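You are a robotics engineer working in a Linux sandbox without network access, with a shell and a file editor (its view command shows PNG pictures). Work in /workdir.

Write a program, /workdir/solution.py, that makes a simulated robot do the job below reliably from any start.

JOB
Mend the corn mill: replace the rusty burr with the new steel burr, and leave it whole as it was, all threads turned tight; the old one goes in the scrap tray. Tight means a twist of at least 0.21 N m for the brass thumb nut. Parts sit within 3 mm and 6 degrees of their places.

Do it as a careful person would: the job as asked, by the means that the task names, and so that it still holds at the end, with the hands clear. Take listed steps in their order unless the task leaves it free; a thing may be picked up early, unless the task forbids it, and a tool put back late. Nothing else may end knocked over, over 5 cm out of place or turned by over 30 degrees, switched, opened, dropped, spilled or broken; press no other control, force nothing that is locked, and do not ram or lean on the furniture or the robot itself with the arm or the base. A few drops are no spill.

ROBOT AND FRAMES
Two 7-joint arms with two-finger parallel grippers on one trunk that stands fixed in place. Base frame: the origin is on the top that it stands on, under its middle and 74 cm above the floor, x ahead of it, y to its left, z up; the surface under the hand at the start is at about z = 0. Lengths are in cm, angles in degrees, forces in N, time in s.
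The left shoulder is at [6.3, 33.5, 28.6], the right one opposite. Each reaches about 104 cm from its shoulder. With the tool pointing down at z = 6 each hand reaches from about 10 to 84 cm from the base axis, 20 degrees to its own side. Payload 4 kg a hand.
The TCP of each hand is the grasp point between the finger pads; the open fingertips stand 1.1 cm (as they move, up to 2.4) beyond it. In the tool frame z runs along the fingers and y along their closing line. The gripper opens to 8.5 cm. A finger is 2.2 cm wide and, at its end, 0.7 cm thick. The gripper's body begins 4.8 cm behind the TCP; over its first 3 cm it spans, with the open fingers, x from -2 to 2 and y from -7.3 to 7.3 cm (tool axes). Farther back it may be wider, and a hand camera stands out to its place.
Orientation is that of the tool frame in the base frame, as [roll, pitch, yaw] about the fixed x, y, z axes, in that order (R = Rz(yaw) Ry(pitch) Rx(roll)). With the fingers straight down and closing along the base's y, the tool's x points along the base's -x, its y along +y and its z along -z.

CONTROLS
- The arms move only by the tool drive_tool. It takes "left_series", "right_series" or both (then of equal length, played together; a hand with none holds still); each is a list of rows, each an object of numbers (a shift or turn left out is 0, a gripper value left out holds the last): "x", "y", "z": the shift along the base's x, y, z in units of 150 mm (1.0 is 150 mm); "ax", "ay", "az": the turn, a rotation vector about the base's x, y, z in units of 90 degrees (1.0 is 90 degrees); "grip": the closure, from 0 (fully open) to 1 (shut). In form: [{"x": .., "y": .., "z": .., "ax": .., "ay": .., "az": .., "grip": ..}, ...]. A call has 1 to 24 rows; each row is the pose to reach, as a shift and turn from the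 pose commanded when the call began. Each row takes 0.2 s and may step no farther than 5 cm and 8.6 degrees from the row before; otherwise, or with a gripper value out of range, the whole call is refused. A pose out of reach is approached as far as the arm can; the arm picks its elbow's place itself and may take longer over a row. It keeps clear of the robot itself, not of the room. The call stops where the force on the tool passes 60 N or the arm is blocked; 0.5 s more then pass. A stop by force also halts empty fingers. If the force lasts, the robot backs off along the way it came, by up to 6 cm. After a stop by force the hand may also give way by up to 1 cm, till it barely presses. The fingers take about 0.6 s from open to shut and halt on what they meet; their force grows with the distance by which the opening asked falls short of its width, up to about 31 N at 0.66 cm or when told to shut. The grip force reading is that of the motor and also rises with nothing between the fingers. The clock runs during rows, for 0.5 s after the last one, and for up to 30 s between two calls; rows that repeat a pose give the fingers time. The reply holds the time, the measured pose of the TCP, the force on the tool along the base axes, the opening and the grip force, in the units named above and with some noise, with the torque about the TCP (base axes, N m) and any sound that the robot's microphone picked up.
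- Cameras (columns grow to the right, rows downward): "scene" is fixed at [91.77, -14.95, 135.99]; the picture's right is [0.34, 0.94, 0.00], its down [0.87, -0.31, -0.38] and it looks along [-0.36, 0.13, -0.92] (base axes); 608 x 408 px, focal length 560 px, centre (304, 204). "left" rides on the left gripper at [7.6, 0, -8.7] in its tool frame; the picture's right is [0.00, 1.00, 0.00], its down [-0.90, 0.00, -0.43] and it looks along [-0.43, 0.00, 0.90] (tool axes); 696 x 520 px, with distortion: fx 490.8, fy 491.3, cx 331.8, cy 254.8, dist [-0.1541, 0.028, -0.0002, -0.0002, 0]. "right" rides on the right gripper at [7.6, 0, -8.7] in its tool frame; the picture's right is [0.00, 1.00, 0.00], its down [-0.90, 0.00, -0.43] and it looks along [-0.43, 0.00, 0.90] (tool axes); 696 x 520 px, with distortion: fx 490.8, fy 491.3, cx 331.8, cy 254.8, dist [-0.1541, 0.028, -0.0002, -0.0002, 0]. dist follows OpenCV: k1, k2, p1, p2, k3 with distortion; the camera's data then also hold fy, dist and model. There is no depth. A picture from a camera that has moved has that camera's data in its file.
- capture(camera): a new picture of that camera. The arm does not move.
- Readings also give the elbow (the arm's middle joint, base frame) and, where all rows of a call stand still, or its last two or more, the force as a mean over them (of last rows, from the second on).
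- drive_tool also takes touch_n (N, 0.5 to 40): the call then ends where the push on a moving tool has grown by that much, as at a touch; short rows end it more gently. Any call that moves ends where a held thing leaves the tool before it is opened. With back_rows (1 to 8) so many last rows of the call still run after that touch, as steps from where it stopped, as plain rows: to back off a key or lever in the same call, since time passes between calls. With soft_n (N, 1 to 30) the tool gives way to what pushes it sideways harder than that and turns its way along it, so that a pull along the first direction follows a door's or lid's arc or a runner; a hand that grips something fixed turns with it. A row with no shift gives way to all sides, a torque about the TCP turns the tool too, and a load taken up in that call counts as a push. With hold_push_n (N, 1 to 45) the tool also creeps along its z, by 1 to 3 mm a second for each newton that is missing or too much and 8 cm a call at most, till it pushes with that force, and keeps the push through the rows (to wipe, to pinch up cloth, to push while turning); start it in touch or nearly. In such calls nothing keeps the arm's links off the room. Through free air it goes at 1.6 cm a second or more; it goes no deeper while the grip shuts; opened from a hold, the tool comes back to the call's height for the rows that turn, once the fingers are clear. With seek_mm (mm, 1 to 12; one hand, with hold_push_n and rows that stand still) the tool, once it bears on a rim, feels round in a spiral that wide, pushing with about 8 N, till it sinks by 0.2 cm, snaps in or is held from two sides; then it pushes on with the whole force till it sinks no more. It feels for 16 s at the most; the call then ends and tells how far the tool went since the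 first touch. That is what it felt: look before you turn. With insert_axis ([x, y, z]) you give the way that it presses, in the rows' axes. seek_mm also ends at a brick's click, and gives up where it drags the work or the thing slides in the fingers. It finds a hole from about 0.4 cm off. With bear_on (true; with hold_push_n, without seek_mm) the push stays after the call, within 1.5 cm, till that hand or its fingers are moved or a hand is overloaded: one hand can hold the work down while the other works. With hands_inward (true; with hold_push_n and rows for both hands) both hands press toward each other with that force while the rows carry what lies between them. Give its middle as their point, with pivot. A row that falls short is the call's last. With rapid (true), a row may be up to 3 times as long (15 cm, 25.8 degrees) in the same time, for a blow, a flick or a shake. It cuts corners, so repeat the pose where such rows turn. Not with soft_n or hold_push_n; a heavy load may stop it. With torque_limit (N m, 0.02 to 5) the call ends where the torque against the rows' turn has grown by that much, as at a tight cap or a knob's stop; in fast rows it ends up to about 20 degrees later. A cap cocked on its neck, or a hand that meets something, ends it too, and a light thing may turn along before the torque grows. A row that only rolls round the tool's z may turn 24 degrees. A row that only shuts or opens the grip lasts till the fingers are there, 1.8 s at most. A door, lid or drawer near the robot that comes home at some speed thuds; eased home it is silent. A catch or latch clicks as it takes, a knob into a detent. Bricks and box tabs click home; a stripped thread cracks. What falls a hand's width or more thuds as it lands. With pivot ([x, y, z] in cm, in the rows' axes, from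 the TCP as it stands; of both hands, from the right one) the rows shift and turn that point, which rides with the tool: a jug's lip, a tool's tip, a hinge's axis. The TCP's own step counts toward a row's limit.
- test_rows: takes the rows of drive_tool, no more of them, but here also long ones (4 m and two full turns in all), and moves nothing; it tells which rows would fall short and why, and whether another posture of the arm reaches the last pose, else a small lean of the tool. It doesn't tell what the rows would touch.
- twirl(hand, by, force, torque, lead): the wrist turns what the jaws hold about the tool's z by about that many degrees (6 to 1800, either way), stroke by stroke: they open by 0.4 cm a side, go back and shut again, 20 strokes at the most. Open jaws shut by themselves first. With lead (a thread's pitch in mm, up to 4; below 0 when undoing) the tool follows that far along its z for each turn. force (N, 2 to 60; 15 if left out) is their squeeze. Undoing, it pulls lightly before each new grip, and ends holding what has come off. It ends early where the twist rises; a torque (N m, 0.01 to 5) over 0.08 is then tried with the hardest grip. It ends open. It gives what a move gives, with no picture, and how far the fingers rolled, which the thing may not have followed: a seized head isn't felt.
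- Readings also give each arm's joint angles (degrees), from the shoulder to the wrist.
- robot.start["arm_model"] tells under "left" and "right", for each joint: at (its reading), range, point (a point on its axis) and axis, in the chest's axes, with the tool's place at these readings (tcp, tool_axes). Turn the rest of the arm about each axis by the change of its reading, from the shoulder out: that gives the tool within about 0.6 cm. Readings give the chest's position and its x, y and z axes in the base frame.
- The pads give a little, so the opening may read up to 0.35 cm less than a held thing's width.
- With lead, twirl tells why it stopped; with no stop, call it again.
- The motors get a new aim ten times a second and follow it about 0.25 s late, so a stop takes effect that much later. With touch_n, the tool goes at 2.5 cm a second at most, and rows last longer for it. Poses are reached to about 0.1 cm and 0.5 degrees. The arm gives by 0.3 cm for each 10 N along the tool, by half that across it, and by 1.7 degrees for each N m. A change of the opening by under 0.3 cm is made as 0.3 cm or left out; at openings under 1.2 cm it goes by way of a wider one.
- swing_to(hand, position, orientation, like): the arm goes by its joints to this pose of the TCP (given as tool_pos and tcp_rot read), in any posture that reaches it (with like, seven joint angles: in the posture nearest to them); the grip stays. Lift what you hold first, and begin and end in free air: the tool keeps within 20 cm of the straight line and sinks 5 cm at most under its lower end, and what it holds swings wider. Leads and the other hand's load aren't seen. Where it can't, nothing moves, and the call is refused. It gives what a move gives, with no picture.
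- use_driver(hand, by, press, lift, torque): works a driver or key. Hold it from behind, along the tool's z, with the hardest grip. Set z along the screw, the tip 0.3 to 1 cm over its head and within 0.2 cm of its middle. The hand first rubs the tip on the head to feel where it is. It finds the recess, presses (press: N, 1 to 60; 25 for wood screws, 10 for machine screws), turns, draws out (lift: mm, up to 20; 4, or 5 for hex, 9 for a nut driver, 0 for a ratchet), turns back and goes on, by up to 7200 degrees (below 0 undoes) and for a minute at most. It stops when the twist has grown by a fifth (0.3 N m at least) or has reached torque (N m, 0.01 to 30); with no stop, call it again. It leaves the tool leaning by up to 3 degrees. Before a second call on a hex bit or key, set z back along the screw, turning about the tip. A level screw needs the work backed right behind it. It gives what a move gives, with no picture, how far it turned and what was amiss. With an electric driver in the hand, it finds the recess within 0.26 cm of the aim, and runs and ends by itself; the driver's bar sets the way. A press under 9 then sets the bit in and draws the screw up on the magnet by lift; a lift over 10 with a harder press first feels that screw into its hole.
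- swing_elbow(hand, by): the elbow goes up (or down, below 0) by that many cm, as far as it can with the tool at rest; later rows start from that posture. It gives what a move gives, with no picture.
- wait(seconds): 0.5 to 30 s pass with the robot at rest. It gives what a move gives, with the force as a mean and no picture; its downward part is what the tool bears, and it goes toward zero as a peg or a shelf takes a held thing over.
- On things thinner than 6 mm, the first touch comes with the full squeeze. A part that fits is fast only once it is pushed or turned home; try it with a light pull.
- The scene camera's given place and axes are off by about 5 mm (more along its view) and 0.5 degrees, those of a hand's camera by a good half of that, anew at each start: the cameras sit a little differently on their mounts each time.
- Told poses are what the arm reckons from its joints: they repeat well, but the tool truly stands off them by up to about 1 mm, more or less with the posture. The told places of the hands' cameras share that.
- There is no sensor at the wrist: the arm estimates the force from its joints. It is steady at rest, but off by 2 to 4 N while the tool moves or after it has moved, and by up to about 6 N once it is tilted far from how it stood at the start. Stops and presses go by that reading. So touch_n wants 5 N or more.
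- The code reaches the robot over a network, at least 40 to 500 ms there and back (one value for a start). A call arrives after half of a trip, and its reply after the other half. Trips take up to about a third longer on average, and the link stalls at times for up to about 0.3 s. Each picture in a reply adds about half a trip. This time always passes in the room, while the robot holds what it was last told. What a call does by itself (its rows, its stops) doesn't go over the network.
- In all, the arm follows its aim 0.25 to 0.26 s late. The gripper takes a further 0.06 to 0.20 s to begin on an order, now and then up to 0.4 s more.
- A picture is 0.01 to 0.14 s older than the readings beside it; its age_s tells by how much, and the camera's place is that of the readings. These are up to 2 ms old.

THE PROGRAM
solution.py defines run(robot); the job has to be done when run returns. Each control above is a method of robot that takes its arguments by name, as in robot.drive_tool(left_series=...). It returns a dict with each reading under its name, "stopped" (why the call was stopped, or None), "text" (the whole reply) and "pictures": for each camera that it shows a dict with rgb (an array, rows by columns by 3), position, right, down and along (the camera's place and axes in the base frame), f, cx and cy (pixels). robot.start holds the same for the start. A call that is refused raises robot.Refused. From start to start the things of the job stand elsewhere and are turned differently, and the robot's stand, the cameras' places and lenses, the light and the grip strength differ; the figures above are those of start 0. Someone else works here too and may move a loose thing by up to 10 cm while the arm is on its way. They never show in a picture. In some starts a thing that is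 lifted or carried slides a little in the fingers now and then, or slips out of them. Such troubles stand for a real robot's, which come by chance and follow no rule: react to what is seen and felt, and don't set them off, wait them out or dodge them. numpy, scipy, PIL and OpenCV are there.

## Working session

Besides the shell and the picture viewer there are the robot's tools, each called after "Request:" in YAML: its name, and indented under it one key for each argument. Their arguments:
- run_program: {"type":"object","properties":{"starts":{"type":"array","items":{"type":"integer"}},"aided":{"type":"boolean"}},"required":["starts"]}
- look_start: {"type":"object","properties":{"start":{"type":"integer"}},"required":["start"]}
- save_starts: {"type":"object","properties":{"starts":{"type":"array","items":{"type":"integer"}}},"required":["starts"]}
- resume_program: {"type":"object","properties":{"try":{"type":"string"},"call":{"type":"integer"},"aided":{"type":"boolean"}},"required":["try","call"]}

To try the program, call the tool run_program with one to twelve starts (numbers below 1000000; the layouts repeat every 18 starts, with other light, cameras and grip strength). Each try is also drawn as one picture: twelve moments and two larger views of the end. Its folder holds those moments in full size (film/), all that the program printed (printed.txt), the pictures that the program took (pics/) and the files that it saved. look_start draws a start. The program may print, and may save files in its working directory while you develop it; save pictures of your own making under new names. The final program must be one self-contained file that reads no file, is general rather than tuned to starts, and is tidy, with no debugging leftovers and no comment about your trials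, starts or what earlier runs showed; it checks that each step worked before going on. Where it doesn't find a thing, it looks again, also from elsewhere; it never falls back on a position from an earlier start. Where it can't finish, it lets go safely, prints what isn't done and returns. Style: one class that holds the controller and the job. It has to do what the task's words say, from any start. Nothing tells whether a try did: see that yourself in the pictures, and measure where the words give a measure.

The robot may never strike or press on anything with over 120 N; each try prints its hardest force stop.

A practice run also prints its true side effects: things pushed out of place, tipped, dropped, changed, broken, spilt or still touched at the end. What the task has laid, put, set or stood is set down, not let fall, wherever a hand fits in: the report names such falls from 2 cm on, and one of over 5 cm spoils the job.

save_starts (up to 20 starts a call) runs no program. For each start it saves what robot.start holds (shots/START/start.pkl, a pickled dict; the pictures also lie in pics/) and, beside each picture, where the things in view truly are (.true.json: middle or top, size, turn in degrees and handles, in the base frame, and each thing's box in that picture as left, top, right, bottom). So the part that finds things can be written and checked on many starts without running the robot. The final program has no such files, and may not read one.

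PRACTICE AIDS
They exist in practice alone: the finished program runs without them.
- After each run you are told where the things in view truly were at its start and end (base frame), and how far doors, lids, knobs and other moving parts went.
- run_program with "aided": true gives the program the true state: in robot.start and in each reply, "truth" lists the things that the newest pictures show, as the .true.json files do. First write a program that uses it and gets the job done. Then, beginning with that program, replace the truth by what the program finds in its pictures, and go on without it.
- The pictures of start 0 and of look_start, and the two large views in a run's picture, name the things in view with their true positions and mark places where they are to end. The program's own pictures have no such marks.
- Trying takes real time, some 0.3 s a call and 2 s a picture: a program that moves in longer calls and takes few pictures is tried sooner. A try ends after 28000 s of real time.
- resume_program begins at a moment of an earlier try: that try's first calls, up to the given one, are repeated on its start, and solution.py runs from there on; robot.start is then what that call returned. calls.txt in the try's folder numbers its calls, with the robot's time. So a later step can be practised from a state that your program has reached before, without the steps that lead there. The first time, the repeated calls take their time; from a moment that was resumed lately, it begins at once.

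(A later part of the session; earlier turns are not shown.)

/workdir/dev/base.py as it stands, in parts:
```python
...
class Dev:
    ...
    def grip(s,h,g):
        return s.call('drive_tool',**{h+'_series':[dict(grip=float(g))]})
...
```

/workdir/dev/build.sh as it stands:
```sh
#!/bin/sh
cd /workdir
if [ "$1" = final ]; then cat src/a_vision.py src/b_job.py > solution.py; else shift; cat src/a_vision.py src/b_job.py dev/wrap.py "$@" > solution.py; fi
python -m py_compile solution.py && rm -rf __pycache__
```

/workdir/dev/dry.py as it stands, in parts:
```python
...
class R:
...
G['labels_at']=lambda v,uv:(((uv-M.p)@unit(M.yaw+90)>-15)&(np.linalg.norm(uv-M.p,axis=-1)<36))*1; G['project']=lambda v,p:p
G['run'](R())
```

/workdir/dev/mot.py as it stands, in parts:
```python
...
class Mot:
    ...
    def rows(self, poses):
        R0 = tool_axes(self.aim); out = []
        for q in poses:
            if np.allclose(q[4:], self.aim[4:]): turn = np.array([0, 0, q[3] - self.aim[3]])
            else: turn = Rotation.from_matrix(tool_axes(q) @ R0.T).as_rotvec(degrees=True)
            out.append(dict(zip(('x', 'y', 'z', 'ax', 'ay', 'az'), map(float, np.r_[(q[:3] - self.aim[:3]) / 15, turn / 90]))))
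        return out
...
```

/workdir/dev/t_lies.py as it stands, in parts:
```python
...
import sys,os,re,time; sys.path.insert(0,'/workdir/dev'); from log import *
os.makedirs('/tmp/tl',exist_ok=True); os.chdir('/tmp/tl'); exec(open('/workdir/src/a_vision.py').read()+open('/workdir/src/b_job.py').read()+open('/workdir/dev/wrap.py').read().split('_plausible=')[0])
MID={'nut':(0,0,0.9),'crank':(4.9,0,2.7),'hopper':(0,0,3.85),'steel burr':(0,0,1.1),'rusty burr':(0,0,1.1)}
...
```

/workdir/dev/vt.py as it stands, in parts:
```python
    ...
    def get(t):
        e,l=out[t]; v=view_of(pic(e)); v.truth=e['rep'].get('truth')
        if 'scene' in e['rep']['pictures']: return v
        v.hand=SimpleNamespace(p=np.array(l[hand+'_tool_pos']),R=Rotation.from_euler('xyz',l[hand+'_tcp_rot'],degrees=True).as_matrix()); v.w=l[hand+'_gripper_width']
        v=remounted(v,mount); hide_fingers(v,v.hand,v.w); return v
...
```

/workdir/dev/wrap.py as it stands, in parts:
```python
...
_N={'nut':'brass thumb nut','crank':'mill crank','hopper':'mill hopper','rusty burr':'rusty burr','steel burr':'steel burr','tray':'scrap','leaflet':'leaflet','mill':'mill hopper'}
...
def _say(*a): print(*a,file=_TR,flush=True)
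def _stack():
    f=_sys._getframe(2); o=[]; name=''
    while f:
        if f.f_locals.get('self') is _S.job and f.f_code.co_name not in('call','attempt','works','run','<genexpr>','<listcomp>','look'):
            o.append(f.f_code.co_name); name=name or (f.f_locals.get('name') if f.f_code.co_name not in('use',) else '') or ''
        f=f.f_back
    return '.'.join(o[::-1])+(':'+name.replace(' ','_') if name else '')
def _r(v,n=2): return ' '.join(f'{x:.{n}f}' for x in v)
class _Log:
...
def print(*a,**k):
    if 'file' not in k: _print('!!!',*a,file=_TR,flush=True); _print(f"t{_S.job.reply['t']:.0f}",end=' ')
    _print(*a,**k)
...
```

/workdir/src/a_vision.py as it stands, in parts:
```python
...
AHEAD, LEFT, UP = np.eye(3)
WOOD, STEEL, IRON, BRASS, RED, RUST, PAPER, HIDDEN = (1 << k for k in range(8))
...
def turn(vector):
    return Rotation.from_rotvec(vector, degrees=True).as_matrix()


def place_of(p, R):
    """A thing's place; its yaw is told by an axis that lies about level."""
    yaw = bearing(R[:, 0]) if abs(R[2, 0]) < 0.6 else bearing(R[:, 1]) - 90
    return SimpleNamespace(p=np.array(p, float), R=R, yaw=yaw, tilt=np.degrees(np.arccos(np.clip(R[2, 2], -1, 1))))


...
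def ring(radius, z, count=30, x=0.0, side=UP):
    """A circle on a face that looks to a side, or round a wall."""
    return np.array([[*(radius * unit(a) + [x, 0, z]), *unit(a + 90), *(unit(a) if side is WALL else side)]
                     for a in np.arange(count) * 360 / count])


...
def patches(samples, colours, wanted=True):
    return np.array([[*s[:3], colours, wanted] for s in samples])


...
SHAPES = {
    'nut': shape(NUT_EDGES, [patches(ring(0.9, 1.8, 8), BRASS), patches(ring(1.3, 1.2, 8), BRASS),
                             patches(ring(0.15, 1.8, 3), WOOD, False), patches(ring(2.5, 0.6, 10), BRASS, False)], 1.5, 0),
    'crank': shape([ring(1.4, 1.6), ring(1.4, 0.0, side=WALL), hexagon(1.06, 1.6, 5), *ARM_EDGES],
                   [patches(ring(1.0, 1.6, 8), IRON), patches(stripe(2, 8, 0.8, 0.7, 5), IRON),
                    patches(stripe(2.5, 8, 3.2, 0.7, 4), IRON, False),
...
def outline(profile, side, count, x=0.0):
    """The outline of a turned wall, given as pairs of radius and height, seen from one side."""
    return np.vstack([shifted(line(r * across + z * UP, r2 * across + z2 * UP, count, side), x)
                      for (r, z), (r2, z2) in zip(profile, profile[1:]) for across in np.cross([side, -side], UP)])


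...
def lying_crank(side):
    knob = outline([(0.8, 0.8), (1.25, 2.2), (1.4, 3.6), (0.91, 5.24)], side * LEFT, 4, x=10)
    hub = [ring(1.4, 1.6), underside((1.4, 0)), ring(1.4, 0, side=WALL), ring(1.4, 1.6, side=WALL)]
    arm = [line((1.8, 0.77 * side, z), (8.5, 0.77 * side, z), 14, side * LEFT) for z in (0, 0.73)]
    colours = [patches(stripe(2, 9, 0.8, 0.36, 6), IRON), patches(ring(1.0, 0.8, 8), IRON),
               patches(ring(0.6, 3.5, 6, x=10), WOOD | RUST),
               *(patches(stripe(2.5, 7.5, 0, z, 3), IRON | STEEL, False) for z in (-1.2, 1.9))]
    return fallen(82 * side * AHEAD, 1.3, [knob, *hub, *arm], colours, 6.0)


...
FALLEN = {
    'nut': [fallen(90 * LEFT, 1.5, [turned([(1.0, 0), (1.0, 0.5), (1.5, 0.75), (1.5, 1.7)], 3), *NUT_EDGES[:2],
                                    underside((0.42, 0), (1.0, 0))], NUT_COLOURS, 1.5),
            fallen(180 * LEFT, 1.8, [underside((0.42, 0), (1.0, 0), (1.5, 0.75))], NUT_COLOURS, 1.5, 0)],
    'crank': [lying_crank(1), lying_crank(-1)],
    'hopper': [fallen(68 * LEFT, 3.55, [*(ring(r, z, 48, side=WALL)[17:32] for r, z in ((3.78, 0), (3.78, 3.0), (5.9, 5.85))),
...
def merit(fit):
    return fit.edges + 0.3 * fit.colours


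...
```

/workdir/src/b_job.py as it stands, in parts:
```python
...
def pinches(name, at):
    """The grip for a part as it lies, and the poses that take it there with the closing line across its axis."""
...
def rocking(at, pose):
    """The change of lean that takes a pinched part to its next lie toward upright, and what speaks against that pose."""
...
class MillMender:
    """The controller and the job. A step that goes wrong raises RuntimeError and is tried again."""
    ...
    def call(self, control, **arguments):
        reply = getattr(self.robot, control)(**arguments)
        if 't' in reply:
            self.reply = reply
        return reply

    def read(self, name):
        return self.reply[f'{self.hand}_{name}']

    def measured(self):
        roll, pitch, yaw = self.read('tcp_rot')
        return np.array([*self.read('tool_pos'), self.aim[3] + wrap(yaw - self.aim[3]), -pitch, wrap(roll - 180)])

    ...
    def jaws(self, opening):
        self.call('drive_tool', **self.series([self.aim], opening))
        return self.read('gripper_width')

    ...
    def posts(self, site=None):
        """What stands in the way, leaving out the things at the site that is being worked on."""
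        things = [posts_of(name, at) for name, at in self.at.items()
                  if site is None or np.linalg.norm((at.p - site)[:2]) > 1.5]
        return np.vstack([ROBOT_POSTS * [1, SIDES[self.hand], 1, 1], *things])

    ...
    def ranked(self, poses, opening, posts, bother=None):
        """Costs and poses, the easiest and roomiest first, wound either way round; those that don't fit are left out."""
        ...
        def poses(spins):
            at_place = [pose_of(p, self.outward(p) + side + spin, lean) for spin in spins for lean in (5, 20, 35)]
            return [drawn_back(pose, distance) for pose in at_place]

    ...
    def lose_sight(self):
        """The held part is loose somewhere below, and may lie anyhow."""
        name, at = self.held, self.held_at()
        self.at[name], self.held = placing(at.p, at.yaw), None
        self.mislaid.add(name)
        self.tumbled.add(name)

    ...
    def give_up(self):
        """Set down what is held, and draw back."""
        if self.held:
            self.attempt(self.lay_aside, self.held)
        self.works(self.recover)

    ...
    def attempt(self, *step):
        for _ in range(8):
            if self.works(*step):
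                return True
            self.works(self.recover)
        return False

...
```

View /workdir/view/a.png

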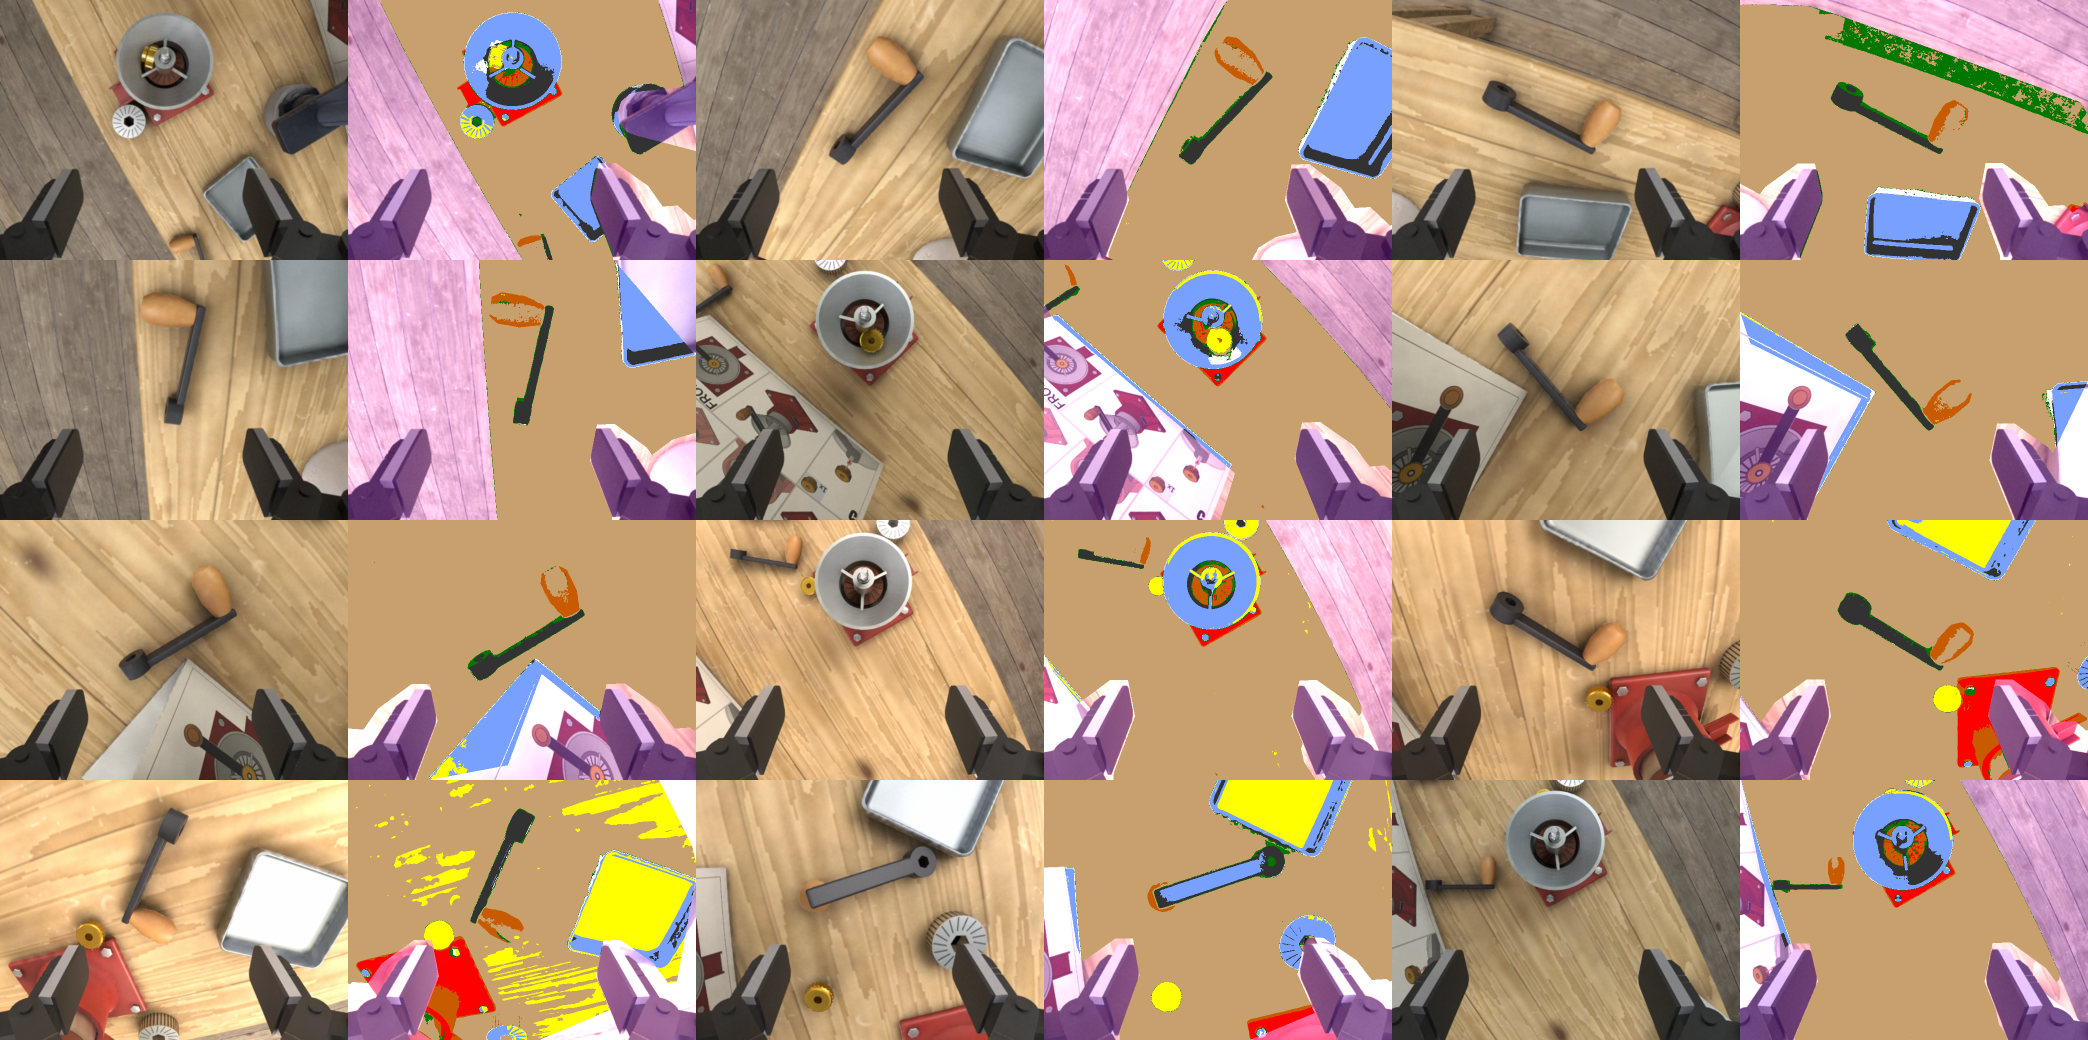

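```bash
cd /workdir && python - <<'E'
s=open('src/a_vision.py').read()
a="""               patches(ring(0.6, 3.5, 6, x=10), WOOD | RUST),
"""
assert a in s
s=s.replace(a,"""               patches(outline([(0.7, 1.2), (1.0, 4.0)], LEFT, 3, x=10), RUST),
""")
open('src/a_vision.py','w').write(s)
E
cd dev; (python t_lies.py 37:80,82,83,85,87,89 39:78,80,81,83,85,88 > /tmp/l1.txt & python t_lies.py 46:78,80,81,83,85,87 41:81,83,84,86,88,90 47:123,125 > /tmp/l2.txt; wait); cat /tmp/l1.txt /tmp/l2.txt
```

```text
37 80 ri crank z43 tilt 82 e0.39 c0.38 no true 78 z2 d0.7  3s
37 82 ri crank z43 tilt 82 e0.72 c0.88 OK true 78 z2 d0.0  3s
37 83 sc crank z109 tilt 82 e0.60 c0.88 OK true 78 z2 d0.3  2s
37 85 ri crank z24 tilt 78 e0.77 c0.96 OK true 78 z2 d0.1  3s
37 87 ri crank z24 tilt 77 e0.81 c0.96 OK true 78 z2 d0.1  3s
37 89 ri crank z24 tilt 78 e0.74 c1.00 OK true 78 z2 d0.1  3s
39 78 ri crank z43 tilt 82 e0.46 c0.00 no true 78 z2 d34.4  3s
39 80 ri crank z43 tilt 9 e0.42 c1.00 OK true 78 z2 d2.4 FALSE 3s
39 81 sc crank z100 tilt 82 e0.52 c0.81 OK true 78 z2 d0.3  2s
39 83 ri crank z24 tilt 82 e0.61 c0.92 OK true 78 z2 d0.2  3s
39 85 ri crank z24 tilt 82 e0.55 c0.96 OK true 78 z2 d0.2  3s
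39 88 ri crank z25 tilt 78 e0.73 c0.96 OK true 78 z2 d0.2  3s
46 78 le crank z40 tilt 82 e0.39 c0.26 no true 90 z1 d41.0  3s
46 80 le crank z43 tilt 0 e0.60 c0.00 no true 90 z1 d33.5  3s
46 81 sc crank z104 tilt 82 e0.36 c0.52 no true 90 z1 d4.4  3s
46 83 le crank z23 tilt 90 e0.59 c1.00 OK true 90 z1 d0.2  3s
46 85 le crank z23 tilt 90 e0.67 c0.73 OK true 90 z1 d0.2  3s
46 87 le crank z23 tilt 88 e0.71 c0.92 OK true 90 z1 d0.7  3s
41 81 ri crank z43 tilt 82 e0.46 c0.00 no unseen [ 47. -44.   2.]  3s
41 83 ri crank z43 tilt 82 e0.67 c1.00 OK unseen [ 48. -11.   2.] FALSE 3s
41 84 sc crank z90 tilt 0 e0.52 c0.67 OK unseen [45. -8.  3.] FALSE 2s
41 86 ri crank z21 tilt 0 e0.29 c0.38 no unseen [ 25. -45.   3.]  3s
41 88 ri crank z22 tilt 82 e0.49 c0.00 no unseen [ 33. -41.   2.]  3s
47 123 ri hopper z27 tilt 68 e0.53 c0.86 OK true 69 z5 d0.1  2s
47 125 ri hopper z28 tilt 68 e0.71 c0.80 OK true 69 z5 d0.1  2s
```

```bash
cd /workdir && python - <<'E'
s=open('src/a_vision.py').read()
a="    return max(fits, key=merit)\n"
assert s.endswith(a)
s=s[:-len(a)]+"    return max(fits, key=lambda fit: merit(fit) * min(fit.colours, 0.7))\n"
open('src/a_vision.py','w').write(s)
E
cat > dev/x_fall.py <<'E'

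# ---- experiment: drop each part on purpose from the carrying height and let the program recover
import os as _os
_NUM=int(_os.getcwd().rsplit('start',1)[-1]) if 'start' in _os.getcwd() else 0
_S.drop=False; _rng=np.random.default_rng(_NUM)
_series=MillMender.series
def _series2(self,poses,opening=None):
    out=_series(self,poses,opening)
    if _S.drop and self.held and _sys._getframe(1).f_code.co_name=='move' and 'carry' in _stack():
        P=np.array(poses); d=np.linalg.norm(P[:,:2]-self.at['mill'].p[:2],axis=1); e=np.linalg.norm(P[:,:2]-P[-1,:2],axis=1)
        ok=np.flatnonzero((P[:,2]>P[:,2].max()-3)&(d>(11 if self.held!='nut' else 8))&((e>9)|(self.held!='rusty burr')))
        if len(ok):
            k=int(_rng.choice(ok)); rows=out[f'{self.hand}_series']; _S.drop=False
            for r in rows[k:]: r['grip']=float(1-(self.grip.width+0.8)/8.53)
            del rows[k+4:]; _say('   DROP',self.held,'row',k,_r(poses[k])); name=self.held
            self.call('drive_tool',**out); self.aim=self.measured(); self.lose_sight(); self.jaws(0); raise RuntimeError('dropped '+name)
    return out
MillMender.series=_series2
def run(robot):
    _S.job=J=MillMender(_Log(robot))
    for step in (J.find_mill,J.measure_mill,J.make_room,J.undo_nut): J.attempt(step)
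    for name in ('nut','crank','hopper','rusty burr','steel burr'):
        _S.drop=True; t=J.reply['t']
        ok=J.attempt(*((J.scrap,) if name=='rusty burr' else (J.install,name) if name=='steel burr' else (J.lay_aside,name)))
        T=[x for x in _S.truth or [] if x['name']==_N[name]]
        print('RESULT',name,ok,'not dropped' if _S.drop else '',f"{J.reply['t']-t:.0f}s",[(x['centre'],x['tilt']) for x in T])
        if not ok:
            _S.drop=False; J.give_up()
            if J.held: break
            if name in J.mislaid: J.at.pop(name,None)
        if J.reply['t']>1100: break
    print('end')
E
sh dev/build.sh dev && python - <<'E'
# planning check of rough picks with the fake robot
import subprocess,re
src=open('/workdir/dev/dry.py').read().replace("G['run'](R())","")
import sys; sys.argv=['x','1']; exec(src)
J=MillMender(G['_Log'](R())); G['_S'].job=J
for step in (J.find_mill,J.measure_mill,J.make_room): J.attempt(step)
for name in FALLEN:
  for thing in (SHAPES[name],*FALLEN[name]):
    for yaw in (0,90,180,270):
        at=place_of(thing.rest.p+[50,-12,0],turn(yaw*UP)@thing.rest.R); grip,poses=pinches(name,at)
        old=J.at.get(name); J.at[name]=at
        r=J.ranked(poses,grip.opening+1,J.posts(at.p),lambda pose:rocking(at,pose)[1]); J.at[name]=old
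        print(name,round(at.tilt),round(at.yaw),len(poses),[(round(c,1),round(p[3]),round(p[4]),round(rocking(at,p)[0])) for c,p in r[:3]])
E
```

```text
nut 0 0 108 [(np.float64(0.0), -80, 0, 0), (np.float64(0.0), -80, 15, 0), (np.float64(0.0), -60, 0, 0)]
nut 0 90 108 [(np.float64(0.0), -70, 0, 0), (np.float64(0.0), -70, 15, 0), (np.float64(0.0), -70, 30, 0)]
nut 0 180 108 [(np.float64(0.0), -80, 0, 0), (np.float64(0.0), -80, 15, 0), (np.float64(0.0), -60, 0, 0)]
nut 0 -90 108 [(np.float64(0.0), -70, 0, 0), (np.float64(0.0), -70, 15, 0), (np.float64(0.0), -70, 30, 0)]
nut 90 0 12 [(np.float64(5.0), 0, -15, 70), (np.float64(5.9), 180, 30, -75), (np.float64(8.6), 0, -35, 90)]
nut 90 90 12 [(np.float64(2.8), -90, 30, -75), (np.float64(5.0), 90, -15, 70), (np.float64(6.6), 90, -35, 90)]
nut 90 -180 12 [(np.float64(11.0), 0, 30, -75), (np.float64(11.4), 180, -15, 70), (np.float64(13.7), 0, 15, -60)]
nut 90 -90 12 [(np.float64(14.1), 90, 15, -60), (np.float64(20.2), -90, 15, 0), (np.float64(20.5), -90, 30, 0)]
nut 180 180 108 [(np.float64(0.2), -40, 45, -90), (np.float64(1.0), 140, 45, -90), (np.float64(3.3), -20, 45, -90)]
nut 180 -90 108 [(np.float64(0.4), -30, 45, -90), (np.float64(0.7), -50, 45, -90), (np.float64(2.0), 150, 45, -90)]
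nut 180 0 108 [(np.float64(0.2), -40, 45, -90), (np.float64(1.0), 140, 45, -90), (np.float64(3.3), -20, 45, -90)]
nut 180 90 108 [(np.float64(0.4), -30, 45, -90), (np.float64(0.7), -50, 45, -90), (np.float64(2.0), 150, 45, -90)]
crank 0 0 12 [(np.float64(0.0), -90, 0, 0), (np.float64(0.1), -90, 15, 0), (np.float64(0.9), -90, 30, 0)]
crank 0 90 12 [(np.float64(0.0), 0, 0, 0), (np.float64(0.0), 0, 15, 0), (np.float64(1.0), 0, -15, 0)]
crank 0 180 12 [(np.float64(0.6), -90, 15, 0), (np.float64(1.0), -90, 30, 0), (np.float64(0.0), 90, 0, 0)]
crank 0 -90 12 [(np.float64(11.3), 0, -15, 0), (np.float64(13.3), 180, 30, 0), (np.float64(14.7), 0, -35, 0)]
crank 82 0 12 [(np.float64(5.8), -90, -15, 70), (np.float64(5.9), 90, 30, -75), (np.float64(9.2), -90, 0, 55)]
crank 82 90 12 [(np.float64(2.5), 0, -15, 70), (np.float64(7.3), 0, 0, 55), (np.float64(7.0), 180, 15, -60)]
crank 82 180 12 [(np.float64(1.7), -90, 30, -75), (np.float64(2.9), 90, -15, 70), (np.float64(5.6), -90, 15, -60)]
crank 82 -90 12 []
crank 82 0 12 [(np.float64(2.9), -90, 30, -75), (np.float64(2.5), 90, -15, 70), (np.float64(5.0), -90, 15, -60)]
crank 82 90 12 [(np.float64(6.0), 0, 30, -75), (np.float64(5.8), 180, -15, 70), (np.float64(7.4), 0, 15, -60)]
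crank 82 180 12 [(np.float64(20.8), -90, 30, 0), (np.float64(21.0), 90, -15, 0), (np.float64(25.4), -90, 45, 0)]
crank 82 -90 12 [(np.float64(2.4), 0, -15, 70), (np.float64(5.3), 180, 30, -75), (np.float64(8.9), -180, 30, -75)]
hopper 0 0 108 [(np.float64(0.0), -80, 0, 0), (np.float64(0.0), -80, 15, 0), (np.float64(0.0), -60, 0, 0)]
hopper 0 90 108 [(np.float64(0.0), -90, 0, 0), (np.float64(0.0), -70, 0, 0), (np.float64(0.0), -70, 15, 0)]
hopper 0 180 108 [(np.float64(0.0), -80, 0, 0), (np.float64(0.0), -80, 15, 0), (np.float64(0.0), -60, 0, 0)]
hopper 0 -90 108 [(np.float64(0.0), -90, 0, 0), (np.float64(0.0), -70, 0, 0), (np.float64(0.0), -70, 15, 0)]
hopper 68 0 7 [(np.float64(1.0), 0, -15, 68), (np.float64(1.7), 0, 0, 55), (np.float64(3.8), 180, 15, -60)]
hopper 68 90 7 [(np.float64(0.8), -90, 30, -68), (np.float64(1.1), -90, 15, -60), (np.float64(1.0), 90, -15, 68)]
hopper 68 -180 7 [(np.float64(3.1), 0, 15, -60), (np.float64(4.9), 0, 30, -68), (np.float64(3.7), 180, 0, 55)]
hopper 68 -90 7 [(np.float64(7.8), 90, 0, -45)]
hopper 180 180 108 [(np.float64(0.3), -60, 45, -90), (np.float64(0.2), -40, 45, -90), (np.float64(1.6), -80, 45, -90)]
hopper 180 -90 108 [(np.float64(0.2), -50, 45, -90), (np.float64(0.3), -30, 45, -90), (np.float64(1.1), -70, 45, -90)]
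hopper 180 0 108 [(np.float64(0.3), -60, 45, -90), (np.float64(0.2), -40, 45, -90), (np.float64(1.6), -80, 45, -90)]
hopper 180 90 108 [(np.float64(0.2), -50, 45, -90), (np.float64(0.3), -30, 45, -90), (np.float64(1.1), -70, 45, -90)]
steel burr 0 0 108 [(np.float64(0.0), -80, 0, 0), (np.float64(0.0), -80, 15, 0), (np.float64(0.0), -60, 0, 0)]
steel burr 0 90 108 [(np.float64(0.0), -70, 0, 0), (np.float64(0.0), -70, 15, 0), (np.float64(0.0), -70, 30, 0)]
steel burr 0 180 108 [(np.float64(0.0), -80, 0, 0), (np.float64(0.0), -80, 15, 0), (np.float64(0.0), -60, 0, 0)]
steel burr 0 -90 108 [(np.float64(0.0), -70, 0, 0), (np.float64(0.0), -70, 15, 0), (np.float64(0.0), -70, 30, 0)]
steel burr 90 0 12 [(np.float64(5.0), 0, -15, 70), (np.float64(5.9), 180, 30, -75), (np.float64(8.6), 0, -35, 90)]
steel burr 90 90 12 [(np.float64(2.8), -90, 30, -75), (np.float64(5.0), 90, -15, 70), (np.float64(5.4), 90, -35, 90)]
steel burr 90 -180 12 [(np.float64(10.3), 0, 30, -75), (np.float64(10.4), 180, -15, 70), (np.float64(12.6), 0, 15, -60)]
steel burr 90 -90 12 [(np.float64(12.8), 90, 15, -60), (np.float64(20.2), -90, 15, 0), (np.float64(20.5), -90, 30, 0)]
steel burr 180 180 108 [(np.float64(0.2), -40, 45, -90), (np.float64(0.9), 140, 45, -90), (np.float64(3.5), -20, 45, -90)]
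steel burr 180 -90 108 [(np.float64(0.4), -30, 45, -90), (np.float64(0.6), -50, 45, -90), (np.float64(1.9), 150, 45, -90)]
steel burr 180 0 108 [(np.float64(0.2), -40, 45, -90), (np.float64(0.9), 140, 45, -90), (np.float64(3.5), -20, 45, -90)]
steel burr 180 90 108 [(np.float64(0.4), -30, 45, -90), (np.float64(0.6), -50, 45, -90), (np.float64(1.9), 150, 45, -90)]
rusty burr 0 0 108 [(np.float64(0.0), -80, 0, 0), (np.float64(0.0), -80, 15, 0), (np.float64(0.0), -60, 0, 0)]
rusty burr 0 90 108 [(np.float64(0.0), -70, 0, 0), (np.float64(0.0), -70, 15, 0), (np.float64(0.0), -70, 30, 0)]
rusty burr 0 180 108 [(np.float64(0.0), -80, 0, 0), (np.float64(0.0), -80, 15, 0), (np.float64(0.0), -60, 0, 0)]
rusty burr 0 -90 108 [(np.float64(0.0), -70, 0, 0), (np.float64(0.0), -70, 15, 0), (np.float64(0.0), -70, 30, 0)]
rusty burr 90 0 12 [(np.float64(5.0), 0, -15, 70), (np.float64(5.9), 180, 30, -75), (np.float64(8.6), 0, -35, 90)]
rusty burr 90 90 12 [(np.float64(2.8), -90, 30, -75), (np.float64(5.0), 90, -15, 70), (np.float64(5.4), 90, -35, 90)]
rusty burr 90 -180 12 [(np.float64(10.3), 0, 30, -75), (np.float64(10.4), 180, -15, 70), (np.float64(12.6), 0, 15, -60)]
rusty burr 90 -90 12 [(np.float64(12.8), 90, 15, -60), (np.float64(20.2), -90, 15, 0), (np.float64(20.5), -90, 30, 0)]
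```

```bash
cd /workdir && sh dev/build.sh dev dev/x_fall.py
```

```text
(no output)
```

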